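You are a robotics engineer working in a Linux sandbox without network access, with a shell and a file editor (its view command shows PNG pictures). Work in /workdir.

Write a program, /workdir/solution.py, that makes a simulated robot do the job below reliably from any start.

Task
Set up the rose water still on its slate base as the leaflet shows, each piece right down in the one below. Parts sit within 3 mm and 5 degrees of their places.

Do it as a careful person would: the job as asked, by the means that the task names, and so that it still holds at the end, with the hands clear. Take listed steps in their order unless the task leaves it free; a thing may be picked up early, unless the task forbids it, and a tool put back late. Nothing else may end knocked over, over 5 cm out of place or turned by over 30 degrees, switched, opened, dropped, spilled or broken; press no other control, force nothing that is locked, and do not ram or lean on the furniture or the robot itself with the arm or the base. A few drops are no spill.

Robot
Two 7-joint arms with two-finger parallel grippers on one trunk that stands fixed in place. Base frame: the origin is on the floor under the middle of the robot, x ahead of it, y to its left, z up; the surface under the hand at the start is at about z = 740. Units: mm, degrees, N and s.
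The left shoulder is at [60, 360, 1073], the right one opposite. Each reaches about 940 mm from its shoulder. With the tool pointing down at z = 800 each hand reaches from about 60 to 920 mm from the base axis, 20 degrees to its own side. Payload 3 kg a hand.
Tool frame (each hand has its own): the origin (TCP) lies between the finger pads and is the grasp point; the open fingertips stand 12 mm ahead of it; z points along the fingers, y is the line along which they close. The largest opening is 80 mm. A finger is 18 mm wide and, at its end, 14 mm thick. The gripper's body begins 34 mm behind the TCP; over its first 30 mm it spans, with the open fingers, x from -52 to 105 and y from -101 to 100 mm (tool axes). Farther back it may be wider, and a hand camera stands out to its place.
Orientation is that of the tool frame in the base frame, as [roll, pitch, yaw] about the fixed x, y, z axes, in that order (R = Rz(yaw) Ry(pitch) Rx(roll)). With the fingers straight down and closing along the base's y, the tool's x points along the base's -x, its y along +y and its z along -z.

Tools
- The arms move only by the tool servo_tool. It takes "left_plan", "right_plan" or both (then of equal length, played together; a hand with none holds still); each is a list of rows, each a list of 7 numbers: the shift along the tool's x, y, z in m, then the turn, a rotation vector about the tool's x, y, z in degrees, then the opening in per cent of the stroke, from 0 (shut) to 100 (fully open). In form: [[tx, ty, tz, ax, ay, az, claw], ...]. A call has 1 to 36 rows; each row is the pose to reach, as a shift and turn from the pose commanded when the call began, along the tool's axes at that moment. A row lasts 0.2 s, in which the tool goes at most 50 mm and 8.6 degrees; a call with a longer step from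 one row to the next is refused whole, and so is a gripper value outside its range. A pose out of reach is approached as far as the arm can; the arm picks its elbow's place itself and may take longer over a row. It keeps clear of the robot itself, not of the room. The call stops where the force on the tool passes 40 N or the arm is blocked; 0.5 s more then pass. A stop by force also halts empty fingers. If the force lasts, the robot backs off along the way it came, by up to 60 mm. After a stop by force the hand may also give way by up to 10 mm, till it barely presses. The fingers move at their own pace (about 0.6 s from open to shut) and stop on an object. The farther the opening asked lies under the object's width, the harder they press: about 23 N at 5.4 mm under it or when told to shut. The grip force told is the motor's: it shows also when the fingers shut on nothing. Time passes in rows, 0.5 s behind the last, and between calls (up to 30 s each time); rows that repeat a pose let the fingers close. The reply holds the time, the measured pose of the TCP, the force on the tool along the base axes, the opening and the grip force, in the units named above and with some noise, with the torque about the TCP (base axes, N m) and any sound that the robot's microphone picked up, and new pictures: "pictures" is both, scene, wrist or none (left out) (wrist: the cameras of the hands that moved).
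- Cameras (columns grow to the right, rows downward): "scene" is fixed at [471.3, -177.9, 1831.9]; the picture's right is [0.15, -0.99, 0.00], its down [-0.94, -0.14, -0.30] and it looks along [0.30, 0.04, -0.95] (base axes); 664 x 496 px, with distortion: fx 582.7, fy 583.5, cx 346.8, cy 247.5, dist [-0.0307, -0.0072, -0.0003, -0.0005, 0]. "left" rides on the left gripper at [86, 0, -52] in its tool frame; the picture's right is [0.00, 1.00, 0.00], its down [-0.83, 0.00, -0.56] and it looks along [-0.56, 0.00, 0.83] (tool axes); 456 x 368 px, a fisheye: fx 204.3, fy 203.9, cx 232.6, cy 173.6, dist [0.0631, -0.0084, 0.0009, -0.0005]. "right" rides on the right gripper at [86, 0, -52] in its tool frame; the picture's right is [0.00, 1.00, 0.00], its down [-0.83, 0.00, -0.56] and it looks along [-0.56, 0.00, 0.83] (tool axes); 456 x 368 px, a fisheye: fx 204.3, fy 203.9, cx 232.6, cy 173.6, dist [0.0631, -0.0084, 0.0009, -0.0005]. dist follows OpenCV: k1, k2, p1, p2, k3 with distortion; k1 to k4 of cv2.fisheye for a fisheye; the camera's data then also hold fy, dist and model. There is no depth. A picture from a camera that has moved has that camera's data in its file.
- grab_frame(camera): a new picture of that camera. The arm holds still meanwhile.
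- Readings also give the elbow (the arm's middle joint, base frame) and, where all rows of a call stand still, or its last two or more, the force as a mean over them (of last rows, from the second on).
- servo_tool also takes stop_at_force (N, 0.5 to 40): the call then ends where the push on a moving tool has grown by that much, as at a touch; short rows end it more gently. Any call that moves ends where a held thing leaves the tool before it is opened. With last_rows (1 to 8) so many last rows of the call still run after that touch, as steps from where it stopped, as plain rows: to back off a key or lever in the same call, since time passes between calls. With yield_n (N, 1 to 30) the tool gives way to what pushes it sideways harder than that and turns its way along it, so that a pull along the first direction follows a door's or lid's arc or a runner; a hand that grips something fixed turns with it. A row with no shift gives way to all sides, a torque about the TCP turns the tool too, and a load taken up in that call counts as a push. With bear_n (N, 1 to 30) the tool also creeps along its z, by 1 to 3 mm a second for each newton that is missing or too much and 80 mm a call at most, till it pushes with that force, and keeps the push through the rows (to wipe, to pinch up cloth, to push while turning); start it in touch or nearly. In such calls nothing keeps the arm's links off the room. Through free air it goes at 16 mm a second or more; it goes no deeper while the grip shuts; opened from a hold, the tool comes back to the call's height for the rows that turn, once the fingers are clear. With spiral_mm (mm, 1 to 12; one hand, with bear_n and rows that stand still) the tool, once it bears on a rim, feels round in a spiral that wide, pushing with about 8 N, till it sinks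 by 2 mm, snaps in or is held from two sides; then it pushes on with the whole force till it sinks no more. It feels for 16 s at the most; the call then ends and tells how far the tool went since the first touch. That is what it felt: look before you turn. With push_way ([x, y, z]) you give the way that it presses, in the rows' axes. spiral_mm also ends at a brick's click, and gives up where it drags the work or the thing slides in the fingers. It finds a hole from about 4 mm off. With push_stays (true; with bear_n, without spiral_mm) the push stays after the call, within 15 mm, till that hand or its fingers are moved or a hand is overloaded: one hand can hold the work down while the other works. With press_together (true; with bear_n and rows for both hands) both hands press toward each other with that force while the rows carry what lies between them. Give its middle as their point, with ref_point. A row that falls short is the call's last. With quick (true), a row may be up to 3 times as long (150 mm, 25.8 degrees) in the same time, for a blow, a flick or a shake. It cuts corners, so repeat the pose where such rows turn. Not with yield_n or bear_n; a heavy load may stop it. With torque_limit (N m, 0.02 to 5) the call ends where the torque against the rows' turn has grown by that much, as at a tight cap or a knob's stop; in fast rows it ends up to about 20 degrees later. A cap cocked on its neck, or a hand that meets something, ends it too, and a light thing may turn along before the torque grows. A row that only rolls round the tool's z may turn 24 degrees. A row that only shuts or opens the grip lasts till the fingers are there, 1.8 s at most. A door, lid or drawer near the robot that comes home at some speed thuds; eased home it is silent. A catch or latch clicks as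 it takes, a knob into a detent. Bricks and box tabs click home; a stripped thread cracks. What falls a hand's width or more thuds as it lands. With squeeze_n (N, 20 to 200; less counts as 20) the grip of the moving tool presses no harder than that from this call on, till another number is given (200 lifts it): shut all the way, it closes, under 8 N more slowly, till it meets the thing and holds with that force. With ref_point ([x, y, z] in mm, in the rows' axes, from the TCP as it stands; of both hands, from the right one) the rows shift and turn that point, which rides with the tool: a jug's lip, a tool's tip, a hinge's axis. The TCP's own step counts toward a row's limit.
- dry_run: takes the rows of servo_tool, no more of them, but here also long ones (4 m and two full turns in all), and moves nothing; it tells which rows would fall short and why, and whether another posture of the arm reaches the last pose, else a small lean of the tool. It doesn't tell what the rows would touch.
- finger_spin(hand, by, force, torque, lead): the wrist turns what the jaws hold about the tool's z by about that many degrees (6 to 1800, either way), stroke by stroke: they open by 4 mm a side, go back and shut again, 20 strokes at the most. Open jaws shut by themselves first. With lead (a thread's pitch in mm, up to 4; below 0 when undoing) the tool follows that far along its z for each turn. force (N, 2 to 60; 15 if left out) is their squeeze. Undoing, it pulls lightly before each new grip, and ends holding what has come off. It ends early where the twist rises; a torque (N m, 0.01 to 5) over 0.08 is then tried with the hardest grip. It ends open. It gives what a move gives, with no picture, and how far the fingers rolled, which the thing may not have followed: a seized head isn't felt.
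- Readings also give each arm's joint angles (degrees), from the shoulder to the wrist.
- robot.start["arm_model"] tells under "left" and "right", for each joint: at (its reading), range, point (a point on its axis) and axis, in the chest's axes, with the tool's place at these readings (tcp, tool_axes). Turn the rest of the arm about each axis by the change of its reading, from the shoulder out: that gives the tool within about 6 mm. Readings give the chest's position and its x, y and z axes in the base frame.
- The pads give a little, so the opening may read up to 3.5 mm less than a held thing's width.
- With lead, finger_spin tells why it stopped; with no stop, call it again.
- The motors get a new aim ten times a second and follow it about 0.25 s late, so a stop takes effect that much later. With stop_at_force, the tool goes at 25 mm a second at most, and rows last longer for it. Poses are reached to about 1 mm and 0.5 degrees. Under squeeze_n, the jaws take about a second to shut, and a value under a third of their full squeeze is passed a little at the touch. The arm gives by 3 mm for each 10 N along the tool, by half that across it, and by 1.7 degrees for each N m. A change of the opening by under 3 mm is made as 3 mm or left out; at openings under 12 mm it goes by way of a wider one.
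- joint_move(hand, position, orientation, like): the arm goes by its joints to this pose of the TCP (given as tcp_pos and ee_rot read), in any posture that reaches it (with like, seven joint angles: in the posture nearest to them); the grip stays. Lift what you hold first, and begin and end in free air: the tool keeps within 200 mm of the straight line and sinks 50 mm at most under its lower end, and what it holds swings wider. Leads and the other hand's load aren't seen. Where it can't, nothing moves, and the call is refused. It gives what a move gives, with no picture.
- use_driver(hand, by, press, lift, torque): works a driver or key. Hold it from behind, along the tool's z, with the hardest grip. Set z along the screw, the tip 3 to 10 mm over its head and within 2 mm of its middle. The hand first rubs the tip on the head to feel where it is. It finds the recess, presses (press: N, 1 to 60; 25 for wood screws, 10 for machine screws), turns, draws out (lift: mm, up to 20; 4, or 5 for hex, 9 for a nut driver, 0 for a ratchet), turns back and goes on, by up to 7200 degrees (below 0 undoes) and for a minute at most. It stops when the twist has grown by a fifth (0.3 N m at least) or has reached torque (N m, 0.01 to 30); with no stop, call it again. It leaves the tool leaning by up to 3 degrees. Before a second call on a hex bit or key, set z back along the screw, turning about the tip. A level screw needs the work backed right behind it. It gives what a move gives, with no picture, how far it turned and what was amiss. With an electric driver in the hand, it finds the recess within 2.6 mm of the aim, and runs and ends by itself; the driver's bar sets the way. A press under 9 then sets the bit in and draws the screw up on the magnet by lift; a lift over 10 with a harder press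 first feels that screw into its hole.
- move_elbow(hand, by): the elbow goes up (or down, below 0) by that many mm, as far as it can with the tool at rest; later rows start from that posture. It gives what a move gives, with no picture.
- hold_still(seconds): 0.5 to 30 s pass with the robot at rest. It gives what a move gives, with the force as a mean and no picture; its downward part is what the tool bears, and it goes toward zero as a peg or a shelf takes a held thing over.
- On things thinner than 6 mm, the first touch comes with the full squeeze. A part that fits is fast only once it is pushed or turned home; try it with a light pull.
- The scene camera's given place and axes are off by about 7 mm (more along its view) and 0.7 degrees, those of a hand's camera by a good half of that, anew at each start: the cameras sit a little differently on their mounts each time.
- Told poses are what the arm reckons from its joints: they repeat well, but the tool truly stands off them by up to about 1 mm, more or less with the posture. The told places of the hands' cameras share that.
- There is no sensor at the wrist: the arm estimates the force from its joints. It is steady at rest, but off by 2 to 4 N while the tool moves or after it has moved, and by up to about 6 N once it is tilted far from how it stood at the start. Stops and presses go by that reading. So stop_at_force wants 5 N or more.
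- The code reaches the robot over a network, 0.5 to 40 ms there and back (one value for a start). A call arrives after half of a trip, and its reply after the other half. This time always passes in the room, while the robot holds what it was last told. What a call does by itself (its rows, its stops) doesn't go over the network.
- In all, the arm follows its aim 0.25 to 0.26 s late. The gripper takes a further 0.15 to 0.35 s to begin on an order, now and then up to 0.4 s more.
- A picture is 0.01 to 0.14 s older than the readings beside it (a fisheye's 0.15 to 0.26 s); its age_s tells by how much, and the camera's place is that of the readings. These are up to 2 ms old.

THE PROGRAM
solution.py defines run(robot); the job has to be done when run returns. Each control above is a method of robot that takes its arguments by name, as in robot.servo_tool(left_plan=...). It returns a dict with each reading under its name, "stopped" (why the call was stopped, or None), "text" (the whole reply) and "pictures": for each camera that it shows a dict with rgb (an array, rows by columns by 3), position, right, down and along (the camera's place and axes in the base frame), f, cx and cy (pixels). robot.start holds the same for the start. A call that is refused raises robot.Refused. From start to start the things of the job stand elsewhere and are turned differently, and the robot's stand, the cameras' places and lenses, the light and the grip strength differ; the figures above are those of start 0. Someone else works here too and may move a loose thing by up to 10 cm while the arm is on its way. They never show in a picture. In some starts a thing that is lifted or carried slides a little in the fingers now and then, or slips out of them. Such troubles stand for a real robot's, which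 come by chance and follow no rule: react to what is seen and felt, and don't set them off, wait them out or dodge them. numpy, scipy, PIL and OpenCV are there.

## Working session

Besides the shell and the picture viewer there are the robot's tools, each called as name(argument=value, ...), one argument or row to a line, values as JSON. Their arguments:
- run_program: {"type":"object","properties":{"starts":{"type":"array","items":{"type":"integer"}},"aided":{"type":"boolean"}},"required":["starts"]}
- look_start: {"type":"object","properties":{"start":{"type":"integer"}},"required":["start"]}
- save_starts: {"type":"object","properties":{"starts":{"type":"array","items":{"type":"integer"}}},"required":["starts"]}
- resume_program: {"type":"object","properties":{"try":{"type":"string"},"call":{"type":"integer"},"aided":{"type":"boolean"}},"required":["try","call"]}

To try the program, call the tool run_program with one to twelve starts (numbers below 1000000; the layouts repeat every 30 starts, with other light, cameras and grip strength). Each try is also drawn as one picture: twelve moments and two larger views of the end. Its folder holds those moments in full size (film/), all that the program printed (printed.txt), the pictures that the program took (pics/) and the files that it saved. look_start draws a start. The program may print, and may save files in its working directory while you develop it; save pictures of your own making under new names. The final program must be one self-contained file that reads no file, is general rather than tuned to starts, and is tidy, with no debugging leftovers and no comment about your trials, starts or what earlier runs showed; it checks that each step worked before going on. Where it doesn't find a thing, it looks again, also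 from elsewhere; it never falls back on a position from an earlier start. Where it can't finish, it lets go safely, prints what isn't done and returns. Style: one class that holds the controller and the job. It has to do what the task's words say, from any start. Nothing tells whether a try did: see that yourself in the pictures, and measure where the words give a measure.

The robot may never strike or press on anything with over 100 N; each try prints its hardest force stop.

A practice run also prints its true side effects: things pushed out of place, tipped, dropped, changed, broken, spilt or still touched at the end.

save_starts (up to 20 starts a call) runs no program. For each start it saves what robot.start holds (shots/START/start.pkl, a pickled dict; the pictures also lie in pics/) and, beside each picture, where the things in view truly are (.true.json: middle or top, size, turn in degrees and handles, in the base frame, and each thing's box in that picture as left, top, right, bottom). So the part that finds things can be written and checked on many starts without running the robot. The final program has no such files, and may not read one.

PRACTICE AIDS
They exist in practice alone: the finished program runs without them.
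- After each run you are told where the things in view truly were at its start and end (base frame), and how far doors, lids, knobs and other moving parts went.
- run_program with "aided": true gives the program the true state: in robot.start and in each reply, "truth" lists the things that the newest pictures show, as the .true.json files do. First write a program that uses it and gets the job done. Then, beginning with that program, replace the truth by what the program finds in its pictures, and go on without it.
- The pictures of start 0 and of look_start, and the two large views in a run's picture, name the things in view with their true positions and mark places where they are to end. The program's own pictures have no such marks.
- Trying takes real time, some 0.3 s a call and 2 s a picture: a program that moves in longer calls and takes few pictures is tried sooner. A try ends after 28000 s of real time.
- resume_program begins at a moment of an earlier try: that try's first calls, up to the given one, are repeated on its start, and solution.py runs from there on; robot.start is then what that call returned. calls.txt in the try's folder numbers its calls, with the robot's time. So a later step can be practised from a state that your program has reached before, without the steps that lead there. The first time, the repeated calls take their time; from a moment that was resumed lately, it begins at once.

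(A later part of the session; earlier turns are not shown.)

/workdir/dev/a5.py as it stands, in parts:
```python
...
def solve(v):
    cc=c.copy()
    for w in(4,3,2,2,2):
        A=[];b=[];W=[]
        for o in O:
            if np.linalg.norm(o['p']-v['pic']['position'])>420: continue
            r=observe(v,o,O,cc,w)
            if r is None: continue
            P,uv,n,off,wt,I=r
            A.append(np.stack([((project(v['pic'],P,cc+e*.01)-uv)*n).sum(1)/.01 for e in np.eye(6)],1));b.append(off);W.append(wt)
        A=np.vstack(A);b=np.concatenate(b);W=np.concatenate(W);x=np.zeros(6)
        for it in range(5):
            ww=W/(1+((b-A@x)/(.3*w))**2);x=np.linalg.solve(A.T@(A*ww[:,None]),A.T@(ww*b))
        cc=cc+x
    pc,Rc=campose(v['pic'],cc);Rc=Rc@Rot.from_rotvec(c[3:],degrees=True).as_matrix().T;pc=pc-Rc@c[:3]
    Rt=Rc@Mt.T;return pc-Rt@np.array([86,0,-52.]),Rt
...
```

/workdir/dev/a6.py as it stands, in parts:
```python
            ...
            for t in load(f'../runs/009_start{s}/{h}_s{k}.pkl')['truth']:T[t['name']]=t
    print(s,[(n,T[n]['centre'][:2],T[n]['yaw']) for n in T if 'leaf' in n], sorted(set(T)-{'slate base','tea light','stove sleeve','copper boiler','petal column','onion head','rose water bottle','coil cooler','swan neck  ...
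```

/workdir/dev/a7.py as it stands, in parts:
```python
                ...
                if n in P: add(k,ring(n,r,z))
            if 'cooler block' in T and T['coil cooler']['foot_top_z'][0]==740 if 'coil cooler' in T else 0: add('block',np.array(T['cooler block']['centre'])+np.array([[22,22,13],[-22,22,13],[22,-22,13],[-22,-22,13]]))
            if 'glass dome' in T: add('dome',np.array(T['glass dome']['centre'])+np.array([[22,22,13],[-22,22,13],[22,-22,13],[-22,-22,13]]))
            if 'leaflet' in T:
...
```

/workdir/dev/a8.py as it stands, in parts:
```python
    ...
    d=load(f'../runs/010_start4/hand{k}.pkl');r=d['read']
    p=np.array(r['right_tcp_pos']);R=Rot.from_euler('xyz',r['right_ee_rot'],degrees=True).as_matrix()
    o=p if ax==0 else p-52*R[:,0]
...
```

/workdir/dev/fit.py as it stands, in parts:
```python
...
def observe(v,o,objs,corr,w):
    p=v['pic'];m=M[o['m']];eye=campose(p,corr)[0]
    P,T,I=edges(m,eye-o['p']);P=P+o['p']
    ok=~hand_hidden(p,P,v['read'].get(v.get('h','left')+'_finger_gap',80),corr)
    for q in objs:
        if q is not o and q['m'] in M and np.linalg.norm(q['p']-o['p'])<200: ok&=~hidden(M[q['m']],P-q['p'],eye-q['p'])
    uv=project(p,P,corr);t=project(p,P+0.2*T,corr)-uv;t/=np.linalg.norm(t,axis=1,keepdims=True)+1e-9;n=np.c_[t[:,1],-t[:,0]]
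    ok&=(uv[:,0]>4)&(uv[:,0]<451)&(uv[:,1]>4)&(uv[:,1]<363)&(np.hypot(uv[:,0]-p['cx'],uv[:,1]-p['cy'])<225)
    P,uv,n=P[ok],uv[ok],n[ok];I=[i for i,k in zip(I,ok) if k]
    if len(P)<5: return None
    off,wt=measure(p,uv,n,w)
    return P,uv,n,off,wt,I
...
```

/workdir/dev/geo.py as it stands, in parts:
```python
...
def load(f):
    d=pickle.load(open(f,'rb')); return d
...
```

View /workdir/pics/m.png

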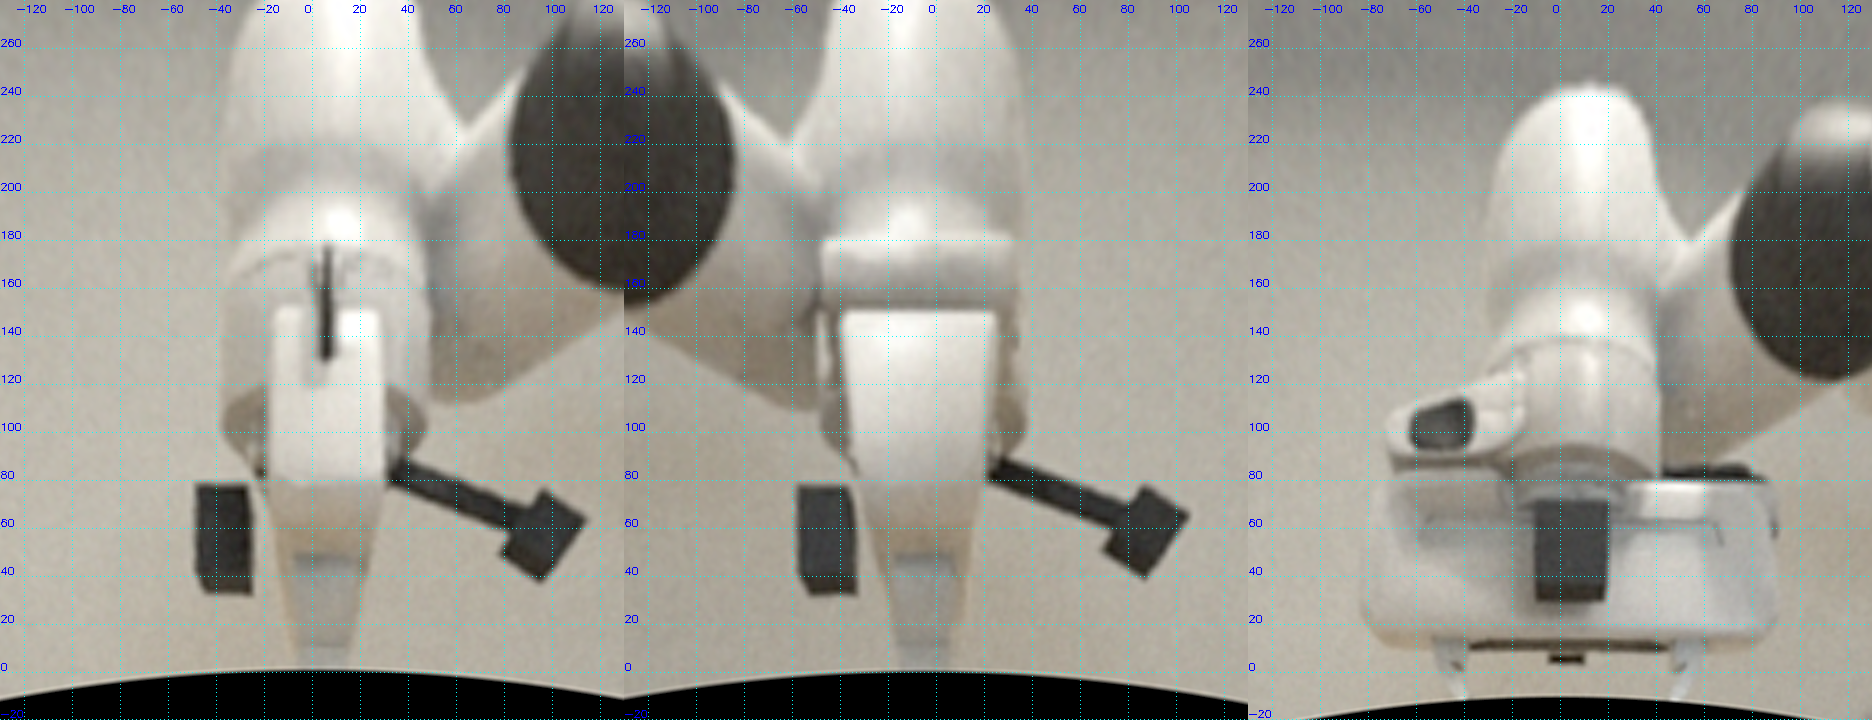

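View /workdir/pics/m2.png

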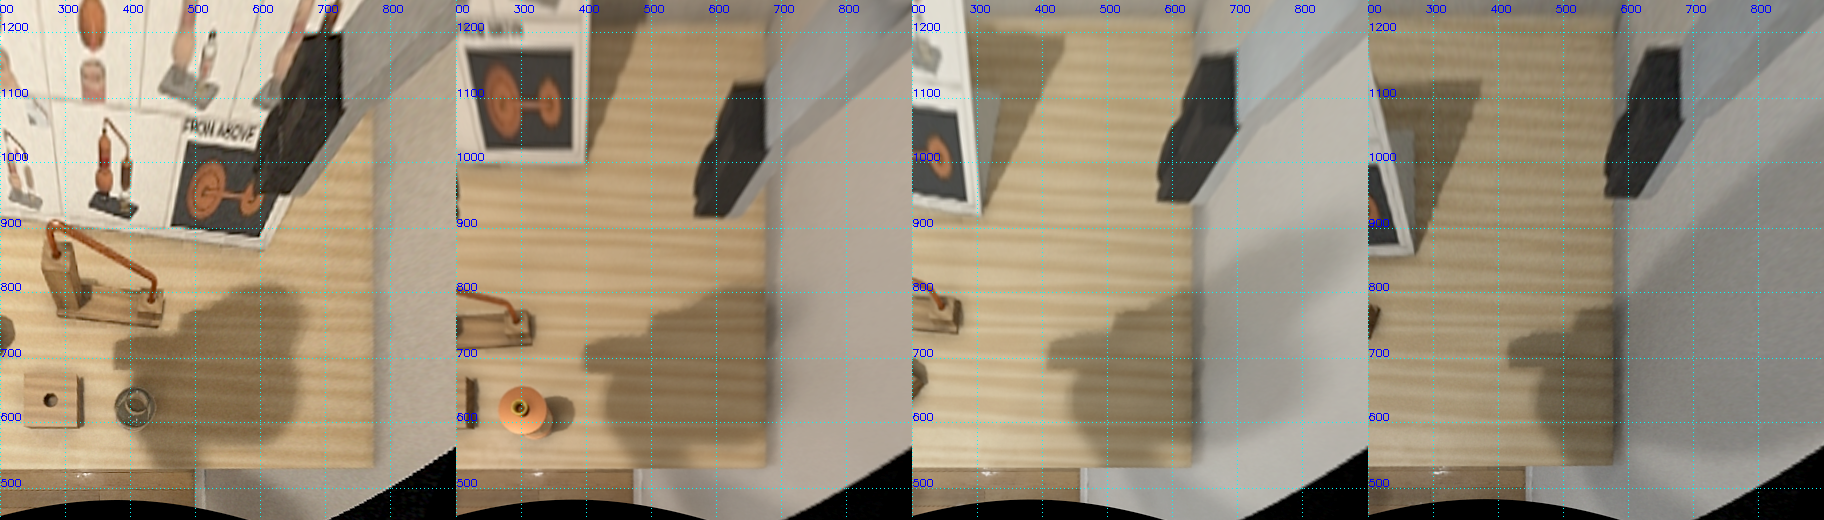

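```bash
mkdir -p /workdir/src; cd /workdir/src; cat > 0head.py <<'EOF'
"""Sets up the rose water still on its slate base.

Things are found by colour in several hand-camera pictures and then measured by
fitting their outlines. Lengths are in mm, angles in degrees, in the base frame.
"""
from types import SimpleNamespace as Record

import cv2
import numpy as np
from scipy import ndimage
from scipy.spatial.transform import Rotation

TABLE = 740.0
UP = np.array([0.0, 0.0, 1.0])
HANDS = {'left': 1, 'right': -1}

# Shapes in their own frame, with the origin under the middle of the foot.
#   rims: visible circles (r, z); walls: outlines (r, z) that show as silhouettes;
#   solid: opaque sections (r, z); boxes: (x0, x1, y0, y1, z0, z1); tube: centre line (x, z);
#   rings: (colour, weight, r, z) and marks: (colour, weight, xs, ys, z) are colour probes.
SHAPES = {
    'tea light': dict(
        rims=[(19, 0), (19, 16)], walls=[[(19, 0), (19, 16)]],
        solid=[[(0, 0), (19, 0), (19, 16), (0, 16)]],
        rings=[('white', 1, 12, 16), ('white', -1, 30, 16)]),
    'stove sleeve': dict(
        rims=[(29, 0), (29, 45), (26, 45), (26, 0)], walls=[[(29, 0), (29, 45)]],
        solid=[[(26, 0), (29, 0), (29, 45), (26, 45)]],
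        rings=[('dark', .5, 25, 40), ('dark', .5, 25, 16), ('dark', -1, 44, 24)]),
    'boiler': dict(
        rims=[(24.6, 0), (29.5, 92), (26.3, 92), (29.5, 72)],
        walls=[[(29.5, 72), (29.5, 92)], [(24.6, 0), (24.6, 6)],
               [(33, 8), (40, 17), (44.3, 28), (45.4, 39), (44, 50), (39.4, 61), (31, 71)]],
        solid=[[(0, 0), (24.6, 0), (24.6, 6), (30, 6), (33, 8), (40, 17), (44.3, 28), (45.4, 39),
                (44, 50), (39.4, 61), (29.5, 72), (29.5, 92), (26.3, 92), (26.3, 10), (0, 10)]],
        rings=[('copper', .6, 39, 40), ('copper', .4, 25, 88), ('copper', -1, 62, 40)]),
    'petal column': dict(
        rims=[(25.5, 0), (29.5, 10), (29.5, 17.5), (29.5, 42.5), (29.5, 56), (26.3, 56), (26.3, 42.5)],
        walls=[[(25.5, 0), (25.5, 10)], [(29.5, 10), (29.5, 17.5)], [(29.5, 42.5), (29.5, 56)]],
        solid=[[(0, 0), (25.5, 0), (25.5, 10), (29.5, 10), (29.5, 17.5), (23, 17.5), (23, 36), (0, 36)],
               [(26.3, 42.5), (29.5, 42.5), (29.5, 56), (26.3, 56)]],
        rings=[('red', .6, 12, 32), ('copper', .3, 27, 48), ('copper', .3, 24, 16), ('copper', -1, 46, 32)]),
    'onion head': dict(
        rims=[(25.5, 0), (29.5, 10), (29.5, 22), (8.3, 60), (5.8, 60), (8.3, 46)],
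        walls=[[(25.5, 0), (25.5, 10)], [(29.5, 10), (29.5, 22)], [(8.3, 46), (8.3, 60)],
               [(29.3, 22), (28.2, 27), (25.2, 32), (19.4, 37.6), (13.6, 42), (8.5, 46)]],
        solid=[[(0, 0), (25.5, 0), (25.5, 10), (29.5, 10), (29.5, 22), (28.2, 27), (25.2, 32),
                (19.4, 37.6), (8.3, 46), (8.3, 60), (5.8, 60), (5.8, 46), (0, 46)]],
        rings=[('copper', .9, 22, 16), ('brass', .3, 4, 56), ('red', -.5, 12, 32), ('copper', -1, 42, 16)]),
    'bottle': dict(
        rims=[(27, 0), (27.2, 15), (27.2, 47.5), (13.4, 85), (10.2, 85)],
        walls=[[(27, 1), (27, 52)], [(27, 52), (24, 60), (13, 68)], [(12.3, 68), (12.3, 82)]],
        solid=[[(26, 15), (27.2, 15), (27.2, 47.5), (26, 47.5)]],
        rings=[('grey', .6, 20, 24), ('grey', .4, 20, 48), ('dark', -.5, 20, 32), ('grey', -1, 44, 32)]),
    'coil cooler': dict(
        rims=[(8.5, 0), (27, 14), (27, 22.5), (27, 84), (27, 91.4), (8.3, 105), (5.8, 105), (8.3, 91.4)],
        walls=[[(8.5, 0), (8.5, 14)], [(27, 14), (27, 22.5)], [(27, 84), (27, 91.4)],
               [(8.3, 91.4), (8.3, 105)]],
        solid=[[(0, 0), (8.5, 0), (8.5, 14), (27, 14), (27, 22.5), (0, 22.5)],
               [(0, 84), (27, 84), (27, 91.4), (8.3, 91.4), (8.3, 105), (5.8, 105), (5.8, 91.4), (0, 91.4)]],
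        rings=[('copper', .7, 20, 88), ('copper', .3, 18, 24), ('brass', .3, 4, 104), ('copper', -1, 40, 88)]),
    'pipe': dict(
        tube=[(-61, 51), (-61, 85), (-59, 92), (-54, 95), (-47, 94), (53, 48), (59, 43), (61, 36), (61, 0)],
        marks=[('copper', 1, (-50,), (0,), 95), ('copper', 1, (-25,), (0,), 84), ('copper', 1, (0,), (0,), 72),
               ('copper', 1, (25,), (0,), 61), ('copper', 1, (50,), (0,), 49), ('copper', 1, (61,), (0,), 28),
               ('copper', -2, (-40,), (-14, 14), 92), ('copper', -2, (0,), (-14, 14), 72),
               ('copper', -2, (50,), (-14, 14), 49)]),
    'pipe rest': dict(
        boxes=[(-78, 78, -25, 25, 0, 8), (-78, -44, -17, 17, 8, 75), (44, 78, -17, 17, 8, 24)]),
    'slate': dict(
        boxes=[(-125, 125, -65, 65, 0, 16)],
        marks=[('slate', 1, (-115, -95, -15, 15, 115), (-55, -40, 40, 55), 16),
               ('slate', -.5, (-110, -40, 40, 110), (-80, 80), 16), ('slate', -.5, (-140, 140), (-50, 0, 50), 16),
               ('brass', .2, (-77, -33), (0,), 20), ('brass', .2, (-55,), (-22, 22), 20),
               ('brass', .2, (37, 97), (0,), 24), ('brass', .2, (67,), (-30, 30), 24)]),
    'small ring': dict(
        rims=[(25, 4.5), (20, 4.5), (25, 0), (20, 0)], solid=[[(20, 0), (25, 0), (25, 4.5), (20, 4.5)]]),
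    'large ring': dict(
        rims=[(31.7, 12), (27.7, 12), (31.7, 0), (27.7, 0)],
        solid=[[(27.7, 0), (31.7, 0), (31.7, 12), (27.7, 12)]]),
    'cooler block': dict(
        boxes=[(-37.5, 37.5, -37.5, 37.5, 0, 26)], rims=[(10, 26)],
        rings=[('shade', 1, 4, 24), ('shade', -1, 20, 24), ('grey', -1, 20, 24), ('copper', -1, 20, 24)]),
    'leaflet': dict(
        sheet=(420, 135, 265),
        marks=[('white', 1, range(-200, 201, 50), (4,), 8), ('white', .5, (-200, 200), (24,), 48),
               ('white', -1, range(-200, 201, 50), (-14,), 0), ('white', -.5, (-226, 226), (12,), 24)]),
    'glass dome': dict(
        walls=[[(48, 0), (48, 105), (42, 128), (26, 143), (10, 148), (10, 165)]], rims=[(48, 0)],
        rings=[('brass', 1, 4, 160), ('brass', -1, 24, 160)]),
    'rose': dict(
        walls=[[(42, 0), (42, 30), (25, 32), (25, 92)]],
        rings=[('red', 1, 8, 72), ('red', -1, 36, 72), ('copper', -1, 36, 48)]),
}
TUBE_RADIUS = 4.0

# Grid of the colour search: first cell, spacing, cells along x and y.
GRID_ORIGIN, GRID_STEP, GRID_SIZE = np.array([500.0, -680.0]), 4.0, (160, 350)

# Standard deviations of a fit: shifts along, then turns about the three axes.
STANDING = (20, 20, 0, 0, 0, 0)
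TURNED = (20, 20, 0, 0, 0, 10)
LOOSE = (20, 20, 20, 10, 10, 0)


def turn(axis, angle):
    return Rotation.from_euler(axis, angle, degrees=True).as_matrix()


def spin(vector):
    return Rotation.from_rotvec(vector, degrees=True).as_matrix()


def unit(v):
    return v / (np.linalg.norm(v, axis=-1, keepdims=True) + 1e-9)


def ramp(x, low, high):
    return np.clip((x - low) / (high - low), 0, 1)


def circle(r, z, count):
    a = np.linspace(0, 2 * np.pi, count, endpoint=False)
    return np.c_[r * np.cos(a), r * np.sin(a), np.full(count, z)]


def along(line, step):
    """Evenly spread points and their directions on a polyline."""
    points, ways = [], []
    for a, b in zip(np.array(line[:-1], float), np.array(line[1:], float)):
        count = max(1, int(round(np.linalg.norm(b - a) / step)))
        points.append(a + (b - a) * ((np.arange(count) + .5) / count)[:, None])
        ways.append(np.tile(unit(b - a), (count, 1)))
    return np.vstack(points), np.vstack(ways)


def box_skin(box, step):
    axes = [np.linspace(a, b, int(np.ceil((b - a) / step)) + 1) for a, b in zip(box[::2], box[1::2])]
    points = np.stack(np.meshgrid(*axes), -1).reshape(-1, 3)
    return points[(np.isclose(points, box[::2]) | np.isclose(points, box[1::2])).any(1)]


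def sample(image, uv, mode=cv2.INTER_LINEAR):
    uv = np.ascontiguousarray(uv, np.float32)
    return cv2.remap(image, uv, None, mode, borderMode=cv2.BORDER_REPLICATE)


EOF
cat > 2see.py <<'EOF'
    # ---------------------------------------------------------------- shapes

    @staticmethod
    def build_shape(rims=(), walls=(), solid=(), boxes=(), tube=None, sheet=None, rings=(), marks=()):
        """Turns an entry of SHAPES into edge points, skin points and colour probes."""
        creases, ways, skin, flanks = [np.zeros((0, 3))], [np.zeros((0, 3))], [], [np.zeros((0, 4))]
        for r, z in rims:
            creases.append(circle(r, z, max(20, int(2.5 * r))))
            ways.append(unit(np.cross(UP, creases[-1])))
            skin += [circle(q, z, int(2 * q) + 1) for q in np.arange(r, 0, -3)]
        for wall in walls:
            points, way = along(wall, 2.5)
            flanks.append(np.c_[points, way[:, 1], -way[:, 0]])
            skin += [circle(r, z, int(2 * r) + 1) for r, z in points]
        lines = []
        for x0, x1, y0, y1, z0, z1 in boxes:
            corners = [(x0, y0), (x1, y0), (x1, y1), (x0, y1), (x0, y0)]
            lines += [[(*c, z) for c in corners] for z in (z0, z1)]
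            lines += [[(*c, z0), (*c, z1)] for c in corners[:4]]
            skin.append(box_skin((x0, x1, y0, y1, z0, z1), 3))
        if sheet:
            w, back, high = sheet[0] / 2, *sheet[1:]
            lines.append([(-w, back, high), (-w, 0, 0), (w, 0, 0), (w, back, high)])
            skin += [along([(x, 0, 0), (x, back, high)], 5)[0] for x in np.arange(-w, w + 1, 3)]
        for line in lines:
            points, way = along(line, 5)
            creases.append(points)
            ways.append(way)
        if tube:
            tube = along([(x, 0, z) for x, z in tube], 2)
            skin += [tube[0] + TUBE_RADIUS * s * axis for axis in np.eye(3) for s in (-1, 1)]
        section = np.zeros((4 * 130, 4 * 60), np.uint8)
        for outline in solid:
            cv2.fillPoly(section, [np.int32(np.round(4 * np.array(outline)))], 1)
        section = ndimage.binary_erosion(np.pad(section, ((0, 0), (4, 0)), 'edge'), np.ones((5, 5)))[:, 4:]
        probes = [(colour, weight, circle(r, z, 8)) for colour, weight, r, z in rings]
        probes += [(colour, weight, np.array([(x, y, z) for x in xs for y in ys], float))
                   for colour, weight, xs, ys, z in marks]
        skin = np.vstack(skin)
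        middle = (skin.min(0) + skin.max(0)) / 2
        return Record(creases=np.vstack(creases), ways=np.vstack(ways), flanks=np.vstack(flanks), tube=tube,
                      section=section if solid else None, boxes=np.array(boxes, float), probes=probes,
                      skin=skin, middle=middle, size=np.linalg.norm(skin - middle, axis=1).max(),
                      radius=np.hypot(skin[:, 0], skin[:, 1]).max(), height=skin[:, 2].max(),
                      round=not (len(boxes) or tube or sheet))

    def thing(self, name, p, R=np.eye(3)):
        return Record(name=name, shape=self.shapes[name], p=np.array(p, float), R=R, match=0.0)

    @staticmethod
    def centre(thing):
        return thing.p + thing.R @ thing.shape.middle

    @staticmethod
    def screened(thing, points, eye):
        """Tells for each point whether the thing stands between it and the eye."""
        shape, hidden = thing.shape, np.zeros(len(points), bool)
        if shape.section is None and not len(shape.boxes):
            return hidden
        start = (points - thing.p) @ thing.R
        way = unit((eye - points) @ thing.R)
        nearest = ((shape.middle - start) * way).sum(1)
        miss = np.linalg.norm(start + way * nearest[:, None] - shape.middle, axis=1)
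        near = (miss < shape.size) & (nearest > -shape.size)
        start, way, nearest = start[near], way[near], nearest[near]
        hit = np.zeros(len(start), bool)
        for box in shape.boxes:
            ends = np.stack([box[::2] + .3 - start, box[1::2] - .3 - start]) / (way + 1e-9)
            hit |= np.maximum(ends.min(0).max(1), 0) < ends.max(0).min(1)
        if shape.section is not None:
            t = np.maximum(nearest - shape.size, 1)[:, None] + np.arange(0, 2 * shape.size, 1.0)
            q = start[:, None] + way[:, None] * t[..., None]
            r, z = np.int32(4 * np.hypot(q[..., 0], q[..., 1]) + .5), np.int32(4 * q[..., 2] + .5)
            hit |= shape.section[np.clip(z, 0, 519), np.minimum(r, 239)].any(1)
        hidden[near] = hit
        return hidden

    @staticmethod
    def contour(thing, eye):
        """Points and directions of the edges that the thing would show to the eye if it were clear."""
        shape = thing.shape
        local = (eye - thing.p) @ thing.R
        points, ways = [shape.creases], [shape.ways]
        r, z, out, up = shape.flanks.T
        cosine = (r - up * (local[2] - z) / out) / max(np.hypot(*local[:2]), 1e-6)
        r, z, out, up, cosine = (v[np.abs(cosine) < 1] for v in (r, z, out, up, cosine))
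        for side in (-1, 1):
            a = np.arctan2(local[1], local[0]) + side * np.arccos(cosine)
            points.append(np.c_[r * np.cos(a), r * np.sin(a), z])
            ways.append(unit(np.cross(np.c_[out * np.cos(a), out * np.sin(a), up], points[-1] - local)))
            if shape.tube:
                across = np.cross(shape.tube[1], unit(shape.tube[0] - local))
                broad = np.linalg.norm(across, axis=1) > .25
                points.append((shape.tube[0] + side * TUBE_RADIUS * unit(across))[broad])
                ways.append(shape.tube[1][broad])
        return np.vstack(points) @ thing.R.T + thing.p, np.vstack(ways) @ thing.R.T

    # ---------------------------------------------------------------- pictures

    def make_view(self, hand, picture, tool, gap):
        tone = cv2.GaussianBlur(picture['rgb'].astype(np.float32), (0, 0), .7)
        gx, gy = (cv2.Sobel(tone, cv2.CV_32F, *d, scale=1 / 8) for d in ((1, 0), (0, 1)))
        scale = 4 + .06 * cv2.GaussianBlur(tone.mean(2), (0, 0), 2)
        tensor = np.dstack([(gx * gx).sum(2), (gx * gy).sum(2), (gy * gy).sum(2)]) / scale[..., None] ** 2
        u, _, vt = np.linalg.svd(np.array([picture[k] for k in ('right', 'down', 'along')], float).T)
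        return Record(hand=hand, picture=picture, tool=tool, gap=gap, tone=tone, scale=scale, tensor=tensor,
                      p=np.array(picture['position'], float), R=u @ vt, colours=None)

    def camera(self, view):
        mount = self.mount[view.hand]
        return view.p + view.R @ mount[:3], view.R @ spin(mount[3:])

    def project(self, view, points):
        eye, axes = self.camera(view)
        q = (points - eye) @ axes
        r = np.hypot(q[..., 0], q[..., 1]) + 1e-9
        angle = np.arctan2(r, q[..., 2])
        picture, square = view.picture, angle * angle
        k = picture['dist']
        scale = angle * (1 + square * (k[0] + square * (k[1] + square * (k[2] + square * k[3])))) / r
        return np.stack([q[..., 0] * scale * picture['f'] + picture['cx'],
                         q[..., 1] * scale * picture['fy'] + picture['cy']], -1)

    def in_sight(self, view, points, uv):
        """Tells which points lie in the picture and not behind the camera's own hand."""
        rows, columns = view.scale.shape
        u, v = uv[..., 0], uv[..., 1]
        seen = (u > 4) & (u < columns - 5) & (v > 4) & (v < rows - 5)
        seen &= np.hypot(u - view.picture['cx'], v - view.picture['cy']) < 222
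        p, R = view.tool
        eye = (self.camera(view)[0] - p) @ R
        ray = (points - p) @ R - eye
        back = np.maximum(-ray[..., 0], 1e-6)
        seen &= ray[..., 2] > .38 * back
        for x in (-11, 11):
            t = (eye[0] - x) / back
            y, z = np.abs(eye[1] + ray[..., 1] * t) - view.gap / 2, eye[2] + ray[..., 2] * t
            seen &= ~((t < 1.15) & (z < 15) & (y > -2.5) & (y < 31 - 13 * ramp(z, -25, 0)))
        return seen

    def edges(self, view, thing, others):
        """The thing's visible edges: their points, places in the picture and normals there."""
        eye = self.camera(view)[0]
        points, ways = self.contour(thing, eye)
        keep = self.in_sight(view, points, self.project(view, points))
        for screen in [thing] + [o for o in others if o is not thing]:
            keep[keep] = ~self.screened(screen, points[keep], eye)
        points, ways = points[keep], ways[keep]
        uv = self.project(view, points)
        way = unit(self.project(view, points + .2 * ways) - uv)
        return points, uv, np.c_[way[:, 1], -way[:, 0]]

    @staticmethod
    def nearest_edge(view, uv, normal, reach):
        """Offset in pixels to the likeliest edge along each normal, and a weight for it."""
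        steps = np.arange(-reach - 1, reach + 1.01, .5)
        line = uv[:, None] + steps[:, None] * normal[:, None]
        side = np.c_[-normal[:, 1], normal[:, 0]][:, None]
        profile = sum(sample(view.tone, line + k * side, cv2.INTER_CUBIC) for k in (-1, 0, 1)) / 3
        slope = np.linalg.norm(profile[:, 2:] - profile[:, :-2], axis=2) / sample(view.scale, uv[:, None])
        a, b, c, steps = slope[:, :-2], slope[:, 1:-1], slope[:, 2:], steps[2:-2]
        merit = np.where((b >= a) & (b > c), b / (b + 1) * np.exp(-.5 * (steps / (.6 * reach)) ** 2), 0)
        best = np.arange(len(uv)), merit.argmax(1)
        a, b, c, found = a[best], b[best], c[best], merit[best] > 0
        offset = steps[best[1]] + .25 * (a - c) / np.minimum(a - 2 * b + c, -1e-6)
        return offset * found, b * b / (b * b + .6) * found

    # ---------------------------------------------------------------- measuring

    def slide(self, views, thing, others, span, step, axes=np.eye(3)[:2]):
        """Shifts the thing within a span to where its edges lie best on those of the pictures."""
        line = np.arange(-span, span + 1e-6, step)
        shifts = np.stack(np.meshgrid(*[line] * len(axes)), -1).reshape(-1, len(axes)) @ axes
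        merit = np.zeros(len(shifts))
        for view in views:
            points, uv, normal = (a[::2] for a in self.edges(view, thing, others))
            if len(points):
                flow = np.stack([self.project(view, points + e) - uv for e in np.eye(3)])
                xx, xy, yy = np.moveaxis(sample(view.tensor, uv + np.tensordot(shifts, flow, 1)), -1, 0)
                across = xx * normal[:, 0] ** 2 + 2 * xy * normal.prod(1) + yy * normal[:, 1] ** 2
                slope = np.sqrt(np.maximum(across - 2 * (xx + yy - across), 0))
                merit += (slope / (slope + 1)).sum(1)
        if merit.any():
            thing.p = thing.p + shifts[merit.argmax()]

    def fit(self, views, things, others, slack=STANDING, reaches=(3, 3, 2, 2), frame=None, calibrate=None):
        """Fits poses to the pictures' edges, and with them the mount of the camera to calibrate.

        The slack counts along the axes of frame and about its origin, else about each thing's own.
        Leaves in thing.match the share of its edges that were found, in thing.seen their number.
        """
        spread = np.r_[np.tile(slack, len(things)), (5, 5, 5, .5, .5, .5) if calibrate else ()]
        stiffness = 10 / np.maximum(spread, 1e-4) ** 2
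        total = np.zeros(len(spread))
        if calibrate:
            total[-6:] = self.mount[calibrate]
        for reach in reaches:
            rows, offsets, weights = [], [], []
            for i, thing in enumerate(things):
                pivot, axes = frame or (thing.p, np.eye(3))
                thing.seen, found = 0, 0.0
                for view in views:
                    points, uv, normal = self.edges(view, thing, others)
                    if len(points) < 4:
                        continue
                    offset, weight = self.nearest_edge(view, uv, normal, reach)
                    flow = np.stack([((self.project(view, points + .01 * e) - uv) * normal).sum(1) / .01
                                     for e in np.eye(3)], 1)
                    row = np.zeros((len(points), len(spread)))
                    row[:, 6 * i:6 * i + 6] = np.c_[flow @ axes, np.radians(np.cross(points - pivot, flow)) @ axes]
                    if view.hand == calibrate:
                        eye, lens = self.camera(view)
                        row[:, -6:] = -np.c_[flow @ lens, np.radians(np.cross(points - eye, flow)) @ lens]
                    rows.append(row)
                    offsets.append(offset)
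                    weights.append(weight)
                    thing.seen += len(points)
                    found += (weight / (1 + offset ** 4)).sum()
                thing.match = found / max(thing.seen, 20)
            if not rows:
                return
            rows, offsets, weights = np.vstack(rows), np.concatenate(offsets), np.concatenate(weights)
            change = np.zeros(len(spread))
            for _ in range(5):
                w = weights / (1 + ((offsets - rows @ change) / (.3 * reach)) ** 2)
                change = np.linalg.solve(rows.T @ (rows * w[:, None]) + np.diag(stiffness),
                                         rows.T @ (w * offsets) - stiffness * total)
            total += change
            for i, thing in enumerate(things):
                pivot, axes = frame or (thing.p, np.eye(3))
                rotation = spin(axes @ change[6 * i + 3:6 * i + 6])
                thing.p = pivot + rotation @ (thing.p - pivot) + axes @ change[6 * i:6 * i + 3]
                thing.R = rotation @ thing.R
            if calibrate:
                self.mount[calibrate] = total[-6:].copy()

    def best_views(self, views, thing, count=3):
        """The nearest views that have the thing in sight."""
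        points = thing.shape.skin[::40] @ thing.R.T + thing.p
        sight = [self.in_sight(v, points, self.project(v, points)).mean() for v in views]
        cost = [np.linalg.norm(v.p - self.centre(thing)) / (s + .01) for v, s in zip(views, sight)]
        return [views[i] for i in np.argsort(cost)[:count] if sight[i] > .3]

    # ---------------------------------------------------------------- finding

    def colour_maps(self, view):
        """How well each pixel suits each colour class, with the table's wood as the reference."""
        if view.colours is None:
            log = np.log(view.tone + 6)
            traits = np.dstack([log[..., 0] - log[..., 1], log[..., 1] - log[..., 2], log.mean(2)])
            x, y = np.meshgrid(np.arange(540, 900, 10.), np.arange(-560, 700, 10.))
            table = np.c_[x.ravel(), y.ravel(), np.full(x.size, TABLE)]
            uv = self.project(view, table)
            wood = sample(traits, uv[self.in_sight(view, table, uv)][None])[0]
            wood = wood[wood[:, 2] > np.percentile(wood[:, 2], 35)]
            warm, yellow, light = np.moveaxis(traits - np.median(wood, 0), -1, 0)
            grey = ramp(warm + yellow, -.05, -.18) * ramp(warm, .2, .1)
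            view.colours = dict(
                copper=ramp(warm, .15, .3), red=ramp(warm - yellow, .5, 1.0), grey=grey,
                brass=ramp(yellow - warm, .08, .25) * ramp(yellow, .05, .2),
                white=grey * ramp(light, -.5, -.1), slate=grey * ramp(light, -.2, -.45),
                dark=ramp(light, -.9, -1.4) * ramp(warm, .3, .15), shade=ramp(light, -.4, -1.0))
        return view.colours

    def colour_layers(self, views):
        """A function that gives a colour's mean over the views on the grid at a height."""
        layers = {}
        cells = np.stack(np.meshgrid(*map(np.arange, GRID_SIZE), indexing='ij'), -1) * GRID_STEP + GRID_ORIGIN

        def layer(colour, z):
            level = int(round((z - TABLE) / 8))
            if level not in layers:
                points = np.dstack([cells, np.full(GRID_SIZE, TABLE + 8 * level)])
                sums, total = {}, .05
                for view in views:
                    uv = self.project(view, points)
                    near = ramp(np.linalg.norm(points - view.p, axis=-1), 700, 350)
                    weight = np.float32(self.in_sight(view, points, uv) * near)
                    total = total + weight
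                    for name, image in self.colour_maps(view).items():
                        sums[name] = sums.get(name, 0) + weight * sample(image, uv)
                layers[level] = {name: np.pad(value / total, 60) for name, value in sums.items()}
            return layers[level][colour]
        return layer

    def candidates(self, layer, name, stances, count):
        """The likeliest poses of a thing by colour. A stance is a height and an orientation."""
        probes = self.shapes[name].probes
        merits = np.zeros((len(stances), *GRID_SIZE), np.float32)
        for merit, (z, R) in zip(merits, stances):
            for colour, weight, points in probes:
                for x, y, height in points @ R.T:
                    i, j = 60 + int(round(x / GRID_STEP)), 60 + int(round(y / GRID_STEP))
                    merit += weight / len(points) * layer(colour, z + height)[i:i + GRID_SIZE[0], j:j + GRID_SIZE[1]]
        best = merits.max(0) / sum(weight for _, weight, _ in probes if weight > 0)
        peaks = np.argwhere((best == ndimage.maximum_filter(best, 15)) & (best > .1))
        things = []
        for i, j in sorted(peaks, key=lambda cell: -best[tuple(cell)])[:count]:
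            z, R = stances[merits[:, i, j].argmax()]
            things.append(self.thing(name, (*(GRID_ORIGIN + GRID_STEP * np.array([i, j])), z), R))
            things[-1].colour = best[i, j]
        return things

EOF
cat > ../dev/off.py <<'EOF'
import sys,pickle,json,time,glob
import numpy as np, cv2
from scipy.spatial.transform import Rotation as Rot
np.set_printoptions(precision=2,suppress=True,linewidth=170)
src=open('/workdir/src/0head.py').read()+"class S:\n"+open('/workdir/src/2see.py').read()
exec(src)
L=json.load(open('/workdir/layouts.json'))
TN={'tea light':'tea light','stove sleeve':'stove sleeve','boiler':'copper boiler','petal column':'petal column','onion head':'onion head','bottle':'rose water bottle','coil cooler':'coil cooler','pipe':'swan neck pipe','slate':'slate base','cooler block':'cooler block','leaflet':'leaflet','glass dome':'glass dome','rose':'rose head','pipe rest':'pipe rest'}
def new():
    s=S(); s.shapes={n:s.build_shape(**d) for n,d in SHAPES.items()}; s.mount={h:np.zeros(6) for h in HANDS}; return s
def lv(s,f,h=None):
    d=pickle.load(open(f,'rb')); r=d['read']; h=h or ('right' if 'right' in f.split('/')[-1] else 'left')
    v=s.make_view(h,d['pic'],(np.array(r[h+'_tcp_pos']),Rot.from_euler('xyz',r[h+'_ee_rot'],degrees=True).as_matrix()),r[h+'_finger_gap']); v.truth=d['truth']; return v
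def draw(s,v,things,sc=2,others=None,crop=None):
    im=cv2.resize((255*(v.picture['rgb'][:,:,::-1]/255.)**0.7).astype(np.uint8),None,fx=sc,fy=sc,interpolation=cv2.INTER_CUBIC)
    for t in things:
        for u in s.edges(v,t,things if others is None else others)[1]: cv2.circle(im,tuple(np.int32(np.round((u+.5)*sc-.5))),1 if sc>2.5 else 0,(0,255,0),-1)
    if crop is not None:
        u=np.int32(s.project(v,crop[0])*sc);k=int(crop[1]*sc)
        im=cv2.copyMakeBorder(im,k,k,k,k,0)[u[1]:u[1]+2*k,u[0]:u[0]+2*k]
    return cv2.rotate(im,cv2.ROTATE_180)
def tile(ims,cols):
    h=max(i.shape[0] for i in ims);w=max(i.shape[1] for i in ims)
    M=np.zeros((h*((len(ims)+cols-1)//cols),w*cols,3),np.uint8)
    for k,i in enumerate(ims): M[k//cols*h:k//cols*h+i.shape[0],k%cols*w:k%cols*w+i.shape[1]]=i
    return M
EOF
cat > ../dev/t1.py <<'EOF'
from off import *
for st in range(12):
    s=new();t0=time.time()
    V=[lv(s,f'../runs/009_start{st}/{h}_s{k}.pkl') for h in HANDS for k in range(4)]
    T=dict(L[str(st)])
    for v in V:
        for t in v.truth: T.setdefault(t['name'],t)
    layer=s.colour_layers(V);out=[]
    for n in TN:
        if not s.shapes[n].probes: continue
        if n in('slate','pipe'): stc=[(TABLE+(12 if n=='pipe' else 0),turn('z',a)) for a in range(0,360,5)]
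        elif n=='leaflet': stc=[(TABLE,turn('z',a)) for a in range(-130,-50,3)]
        elif n=='coil cooler': stc=[(TABLE,np.eye(3)),(TABLE+10,np.eye(3))]
        else: stc=[(TABLE,np.eye(3))]
        C=s.candidates(layer,n,stc,4)
        t=T.get(TN[n])
        if t is None: out.append(n[:4]+' ?'+' '.join('%.2f'%c.colour for c in C[:2]));continue
        c0=np.array(t['centre'][:2],float)
        if n=='leaflet': c0-=96*turn('z',t['yaw'])[:2,1]
        d=[np.linalg.norm(c.p[:2]-c0) for c in C];k=int(np.argmin(d)) if d else -1
        if k<0 or d[k]>25: out.append(n[:4]+' MISS');continue
        out.append('%s %s%.2f/%.2f e%d'%(n[:4],'' if k==0 else '#%d '%k,C[k].colour,max([c.colour for c in C if c is not C[k]],default=0),d[k]))
    print(st,'%.1fs'%(time.time()-t0),'|'.join(out))
EOF
cd ../dev; python3 t1.py
```

```text
0 1.6s tea  0.90/0.69 e4|stov 0.72/0.41 e4|boil 0.84/0.47 e6|peta 0.71/0.57 e6|onio 0.80/0.46 e2|bott MISS|coil 0.79/0.41 e2|pipe 0.70/0.64 e0|slat 0.82/0.43 e3|cool 0.55/0.48 e2|leaf #1 0.79/0.82 e10|glas #1 0.87/0.95 e9|rose 0.76/0.38 e6
1 1.5s tea  0.95/0.87 e7|stov 0.78/0.21 e2|boil 0.91/0.45 e2|peta 0.67/0.60 e5|onio 0.79/0.43 e4|bott #2 0.65/0.78 e2|coil 0.78/0.47 e3|pipe 0.66/0.59 e4|slat 0.75/0.44 e1|cool 0.71/0.65 e3|leaf #2 0.61/0.96 e10|glas #2 0.84/0.92 e1|rose 0.82/0.24 e7
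2 1.5s tea  0.94/0.79 e4|stov 0.75/0.22 e4|boil 0.88/0.45 e6|peta #1 0.58/0.68 e6|onio 0.73/0.37 e7|bott MISS|coil 0.75/0.47 e5|pipe 0.68/0.62 e0|slat 0.88/0.48 e2|cool MISS|leaf 0.91/0.68 e12|glas #1 0.82/0.86 e13|rose 0.75/0.26 e16
3 1.5s tea  0.94/0.79 e7|stov 0.68/0.37 e2|boil 0.86/0.38 e4|peta 0.50/0.32 e5|onio 0.78/0.52 e6|bott #3 0.60/0.72 e6|coil 0.76/0.51 e5|pipe 0.69/0.63 e3|slat 0.81/0.44 e1|cool #2 0.70/0.83 e5|leaf 0.84/0.70 e3|glas 0.83/0.60 e19|rose 0.93/0.33 e22
4 1.4s tea  0.89/0.71 e5|stov 0.62/0.30 e8|boil 0.91/0.44 e5|peta 0.44/0.30 e9|onio 0.89/0.45 e11|bott MISS|coil 0.76/0.50 e5|pipe 0.55/0.55 e13|slat 0.81/0.46 e7|cool #2 0.60/0.87 e2|leaf #1 0.68/0.71 e1|glas #1 0.83/0.88 e13|rose 0.94/0.17 e14
5 1.5s tea  0.92/0.78 e6|stov 0.84/0.27 e7|boil 0.79/0.42 e6|peta 0.66/0.29 e3|onio 0.81/0.45 e9|bott #2 0.55/0.73 e8|coil 0.83/0.50 e6|pipe 0.71/0.53 e3|slat 0.80/0.45 e4|cool #2 0.67/0.87 e5|leaf 0.82/0.66 e1|glas 0.86/0.82 e12|rose 0.94/0.30 e18
6 1.5s tea  0.87/0.72 e2|stov 0.64/0.36 e6|boil 0.81/0.43 e5|peta #1 0.42/0.52 e7|onio 0.78/0.42 e3|bott MISS|coil 0.81/0.46 e7|pipe 0.79/0.53 e9|slat 0.77/0.42 e5|cool MISS|leaf 0.85/0.73 e9|glas #1 0.87/0.92 e4|rose 0.79/0.39 e7
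7 1.5s tea  0.92/0.79 e6|stov 0.72/0.29 e2|boil 0.86/0.39 e4|peta 0.38/0.24 e8|onio 0.81/0.35 e5|bott #2 0.54/0.72 e7|coil 0.67/0.56 e7|pipe 0.66/0.62 e4|slat 0.78/0.45 e8|cool MISS|leaf 0.92/0.73 e2|glas 0.83/0.56 e5|rose 0.94/0.23 e14
8 1.5s tea  0.88/0.71 e5|stov 0.69/0.39 e7|boil 0.89/0.42 e3|peta #1 0.53/0.59 e12|onio 0.83/0.46 e3|bott MISS|coil 0.74/0.43 e9|pipe 0.78/0.59 e1|slat 0.74/0.43 e5|cool MISS|leaf #2 0.64/0.86 e9|glas #1 0.82/0.92 e17|rose 0.82/0.24 e7
9 1.5s tea  0.93/0.84 e3|stov 0.69/0.27 e6|boil 0.89/0.45 e5|peta 0.70/0.64 e6|onio 0.89/0.53 e4|bott #3 0.64/0.77 e8|coil 0.84/0.45 e5|pipe 0.63/0.56 e8|slat 0.83/0.45 e4|cool 0.74/0.68 e6|leaf #2 0.62/0.95 e11|glas 0.87/0.81 e8|rose 0.78/0.28 e2
10 1.5s tea  0.94/0.73 e3|stov 0.76/0.23 e4|boil 0.89/0.41 e4|peta 0.68/0.59 e12|onio 0.86/0.41 e11|bott #3 0.67/0.81 e4|coil 0.77/0.38 e6|pipe 0.70/0.55 e7|slat 0.76/0.44 e7|cool MISS|leaf MISS|glas 0.89/0.86 e9|rose 0.82/0.10 e10
11 1.5s tea  #2 0.80/0.83 e9|stov 0.54/0.35 e6|boil 0.78/0.44 e5|peta #1 0.57/0.60 e16|onio 0.81/0.44 e3|bott MISS|coil 0.87/0.45 e11|pipe 0.64/0.60 e13|slat 0.60/0.39 e5|cool #1 0.54/0.63 e7|leaf #2 0.64/0.78 e10|glas #2 0.83/0.95 e5|rose 0.81/0.15 e2
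```

```bash
cd /workdir/dev; cat > t2.py <<'EOF'
from off import *
def truth(st,V):
    T=dict(L[str(st%30)])
    for v in V:
        for t in v.truth: T.setdefault(t['name'],t)
    return T
def calib(st):
    s=new()
    V=[lv(s,f'../runs/009_start{st}/{h}_s{k}.pkl') for h in HANDS for k in range(4)]
    C=[lv(s,f'../runs/009_start{st}/{h}_c{k}.pkl') for h in HANDS for k in range(3)]
    layer=s.colour_layers(V)
    sl=s.candidates(layer,'slate',[(TABLE,turn('z',a)) for a in range(0,360,5)],1)[0]
    out=[]
    for h in HANDS:
        W=[v for v in C if v.hand==h]+s.best_views([v for v in V if v.hand==h],sl,2)
        q=s.thing('slate',sl.p,sl.R)
        s.fit(W,[q],[],TURNED,(12,12,8,8,5),calibrate=h)
        rings=[s.thing(n,q.p+q.R@[x,0,16]) for n,x in(('small ring',-55),('large ring',67))]
        s.fit(W,[q]+rings,[],TURNED,(4,3,3,2,2,2),calibrate=h)
        out.append((q,rings))
    return s,V,C,out
if __name__=='__main__':
  for st in range(12):
    t0=time.time();s,V,C,out=calib(st);T=truth(st,V)
    for h,(q,r) in zip(HANDS,out):
        print(st,h[0],s.mount[h],'err',q.p[:2]-T['slate base']['centre'][:2],'yaw %.1f'%((np.degrees(np.arctan2(q.R[1,0],q.R[0,0]))-T['slate base']['yaw']+180)%360-180),[((x.p-q.p)@q.R)[:2] for x in r],np.array([q.match,r[0].match,r[1].match]))
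EOF
python3 t2.py | sed 's/array//g'
```

```text
0 l [-2.89 -0.88 -1.22  0.07  0.23 -0.05] err [1.04 0.46] yaw -0.6 [([-56.74,   0.63]), ([65.04,  0.08])] [0.79 0.83 0.82]
0 r [ 3.44 -0.51  0.03 -0.32 -0.52 -0.19] err [0.18 0.89] yaw -0.3 [([-56.22,  -0.21]), ([65.28, -0.14])] [0.87 0.87 0.85]
1 l [ 3.1   3.17 -2.45  0.17 -0.15 -0.02] err [0.62 1.5 ] yaw 0.1 [([-55.02,   0.3 ]), ([65.29,  0.14])] [0.86 0.85 0.83]
1 r [ 1.59  3.9  -5.83 -0.18  0.05  0.24] err [0.34 0.47] yaw 0.2 [([-55.96,   0.52]), ([64.71,  0.17])] [0.8  0.83 0.8 ]
2 l [-0.18  1.74 -3.8   0.12  0.85 -0.63] err [0.84 0.92] yaw 0.7 [([-55.18,   0.31]), ([65.08,  0.03])] [0.83 0.84 0.81]
2 r [ 1.44  1.18 -4.06 -0.1   0.06  0.35] err [0.61 0.07] yaw -0.4 [([-55.96,   0.08]), ([65.24, -0.31])] [0.81 0.85 0.81]
3 l [-0.35  1.94 -8.9  -0.13  0.52 -0.28] err [ 0.17 -0.11] yaw 0.6 [([-55.34,   0.57]), ([65.29,  0.12])] [0.83 0.82 0.8 ]
3 r [ 0.18 -0.74  3.82 -0.32 -0.3   0.18] err [ 1.49 -0.24] yaw -0.1 [([-56.2 ,   0.17]), ([65.07, -0.16])] [0.88 0.87 0.84]
4 l [ 3.4   3.8   0.14 -0.59  0.53 -0.32] err [ 0.77 -0.11] yaw 0.3 [([-55.55,   0.36]), ([65.19, -0.11])] [0.87 0.81 0.78]
4 r [ 0.57 -0.26 -5.39 -0.01 -0.35  0.03] err [ 1.05 -0.32] yaw 0.4 [([-56.22,  -0.06]), ([65.01, -0.33])] [0.83 0.84 0.81]
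5 l [-2.96  0.98  2.   -0.64  0.5   0.21] err [-0.39  0.27] yaw 0.2 [([-54.96,   0.17]), ([65.22,  0.34])] [0.84 0.82 0.82]
5 r [-3.59  0.31  0.03  0.13 -0.25  0.15] err [-0.25  0.96] yaw 0.5 [([-55.01,   0.57]), ([65.77,  0.22])] [0.82 0.84 0.86]
6 l [-0.52 -0.93  5.06 -0.14  0.17  0.2 ] err [ 0.41 -1.12] yaw -0.0 [([-54.85,   0.38]), ([65.54, -0.09])] [0.77 0.73 0.74]
6 r [ 5.04  3.29  9.93 -0.29 -0.31 -0.07] err [ 0.41 -0.95] yaw -0.1 [([-55.35,   0.51]), ([65.13, -0.18])] [0.85 0.85 0.79]
7 l [-1.65  0.41 -5.35 -0.09 -0.07 -0.36] err [-0.75  0.61] yaw 0.0 [([-55.29,   0.49]), ([65.05, -0.06])] [0.83 0.81 0.8 ]
7 r [-0.08  2.72  6.21  0.3  -0.33  0.12] err [-0.39  0.41] yaw -0.7 [([-56.28,   0.17]), ([65.04, -0.01])] [0.75 0.76 0.71]
8 l [-1.19 -1.15 -0.25 -0.27  0.47  0.01] err [1.42 1.46] yaw 0.1 [([-54.71,   0.31]), ([65.48,  0.01])] [0.8  0.81 0.77]
8 r [  3.65   1.55 -10.7    0.14  -0.03   0.08] err [0.95 0.21] yaw 0.1 [([-55.87,   0.42]), ([64.85,  0.08])] [0.81 0.85 0.81]
9 l [-3.82  3.35  4.04 -0.03  0.24  0.22] err [-1.31 -0.73] yaw 0.3 [([-54.84,   0.81]), ([65.59,  0.31])] [0.73 0.77 0.73]
9 r [ 5.35  5.43  4.63  0.17 -0.16  0.18] err [-0.61  0.25] yaw 0.0 [([-56.42,   0.43]), ([64.76,  0.06])] [0.73 0.77 0.76]
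10 l [-5.62 -0.98 -0.03  0.48  0.26 -0.03] err [1.94 0.13] yaw 0.4 [([-55.99,   0.14]), ([65.29, -0.27])] [0.8  0.78 0.76]
10 r [ 2.23  1.22 -5.27  0.44 -0.04  0.71] err [1.36 0.7 ] yaw -0.3 [([-56.04,  -0.68]), ([65.02, -0.16])] [0.8  0.84 0.82]
11 l [-0.85 -2.43 -6.68  0.6   0.37 -0.04] err [-1.28 -0.4 ] yaw 0.3 [([-56.99,   0.33]), ([64.78, -0.09])] [0.78 0.8  0.76]
11 r [ 8.37  1.17 -1.28 -0.14  0.09  0.47] err [-0.14 -0.72] yaw -0.2 [([-56.38,  -1.1 ]), ([64.95, -0.18])] [0.75 0.76 0.76]
```

```bash
cd /workdir/dev; cat > t3.py <<'EOF'
from t2 import *
ims=[]
for st in (2,0):
    s,V,C,out=calib(st);T=truth(st,V)
    t=T['swan neck pipe'];R=turn('z',t['yaw']);rest=s.thing('pipe rest',[*T['pipe rest']['centre'][:2],740],R);pipe=s.thing('pipe',rest.p+[0,0,12],R)
    t=T['leaflet'];R=turn('z',t['yaw']);leaf=s.thing('leaflet',np.array([*t['centre'][:2],740])-96*R[:,1],R)
    dome=s.thing('glass dome',[*T['glass dome']['centre'][:2],740])
    q,r=out[0]
    ims.append(draw(s,C[0],[q]+r,5,crop=(r[0].p,45)));ims.append(draw(s,C[0],[q]+r,5,crop=(r[1].p,45)))
    ims.append(draw(s,V[6],[rest,pipe],4,crop=(s.centre(pipe),56)))
    ims.append(draw(s,V[0],[dome],3,crop=(s.centre(dome),75)) if st==2 else draw(s,V[7],[leaf],1,crop=(leaf.p,225)))
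cv2.imwrite('../pics/m.png',tile(ims,4))
EOF
python3 t3.py; ls ../runs/006_start9/*.pkl ../runs/005_start4/*.pkl ../runs/008_start4/*.pkl | xargs -n1 basename | tr '\n' ' '
```

```text
block_obl.pkl block_top.pkl boiler_obl.pkl boiler_side.pkl boiler_top.pkl bottle_obl.pkl bottle_side.pkl bottle_top.pkl cooler_obl.pkl cooler_side.pkl cooler_top.pkl onion_obl.pkl onion_top.pkl petal_obl.pkl petal_top.pkl pipe_obl.pkl pipe_side.pkl pipe_top.pkl slate_obl.pkl slate_top.pkl sleeve_obl.pkl sleeve_side.pkl sleeve_top.pkl tea_obl.pkl tea_top.pkl boiler_0.pkl boiler_1.pkl boiler_2.pkl boiler_far.pkl boiler_grip.pkl boiler_hand.pkl bottle_0.pkl bottle_1.pkl bottle_2.pkl bottle_far.pkl bottle_grip.pkl bottle_hand.pkl large_0.pkl large_1.pkl onion_0.pkl onion_1.pkl onion_2.pkl onion_far.pkl onion_grip.pkl onion_hand.pkl petal_0.pkl petal_1.pkl petal_2.pkl petal_far.pkl petal_grip.pkl petal_hand.pkl pipe1_0.pkl pipe1_1.pkl pipe1_2.pkl pipe_0.pkl sleeve_0.pkl sleeve_1.pkl sleeve_2.pkl sleeve_far.pkl sleeve_grip.pkl sleeve_hand.pkl small_0.pkl small_1.pkl small_2.pkl tea_0.pkl tea_1.pkl tea_2.pkl tea_far.pkl tea_grip.pkl tea_hand.pkl b00.pkl b01.pkl b02.pkl b03.pkl b04.pkl b05.pkl b06.pkl b07.pkl b08.pkl b09.pkl b10.pkl b11.pkl b12.pkl b13.pkl b14.pkl b15.pkl b16.pkl b17.pkl b18.pkl b19.pkl b20.pkl b21.pkl 
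```

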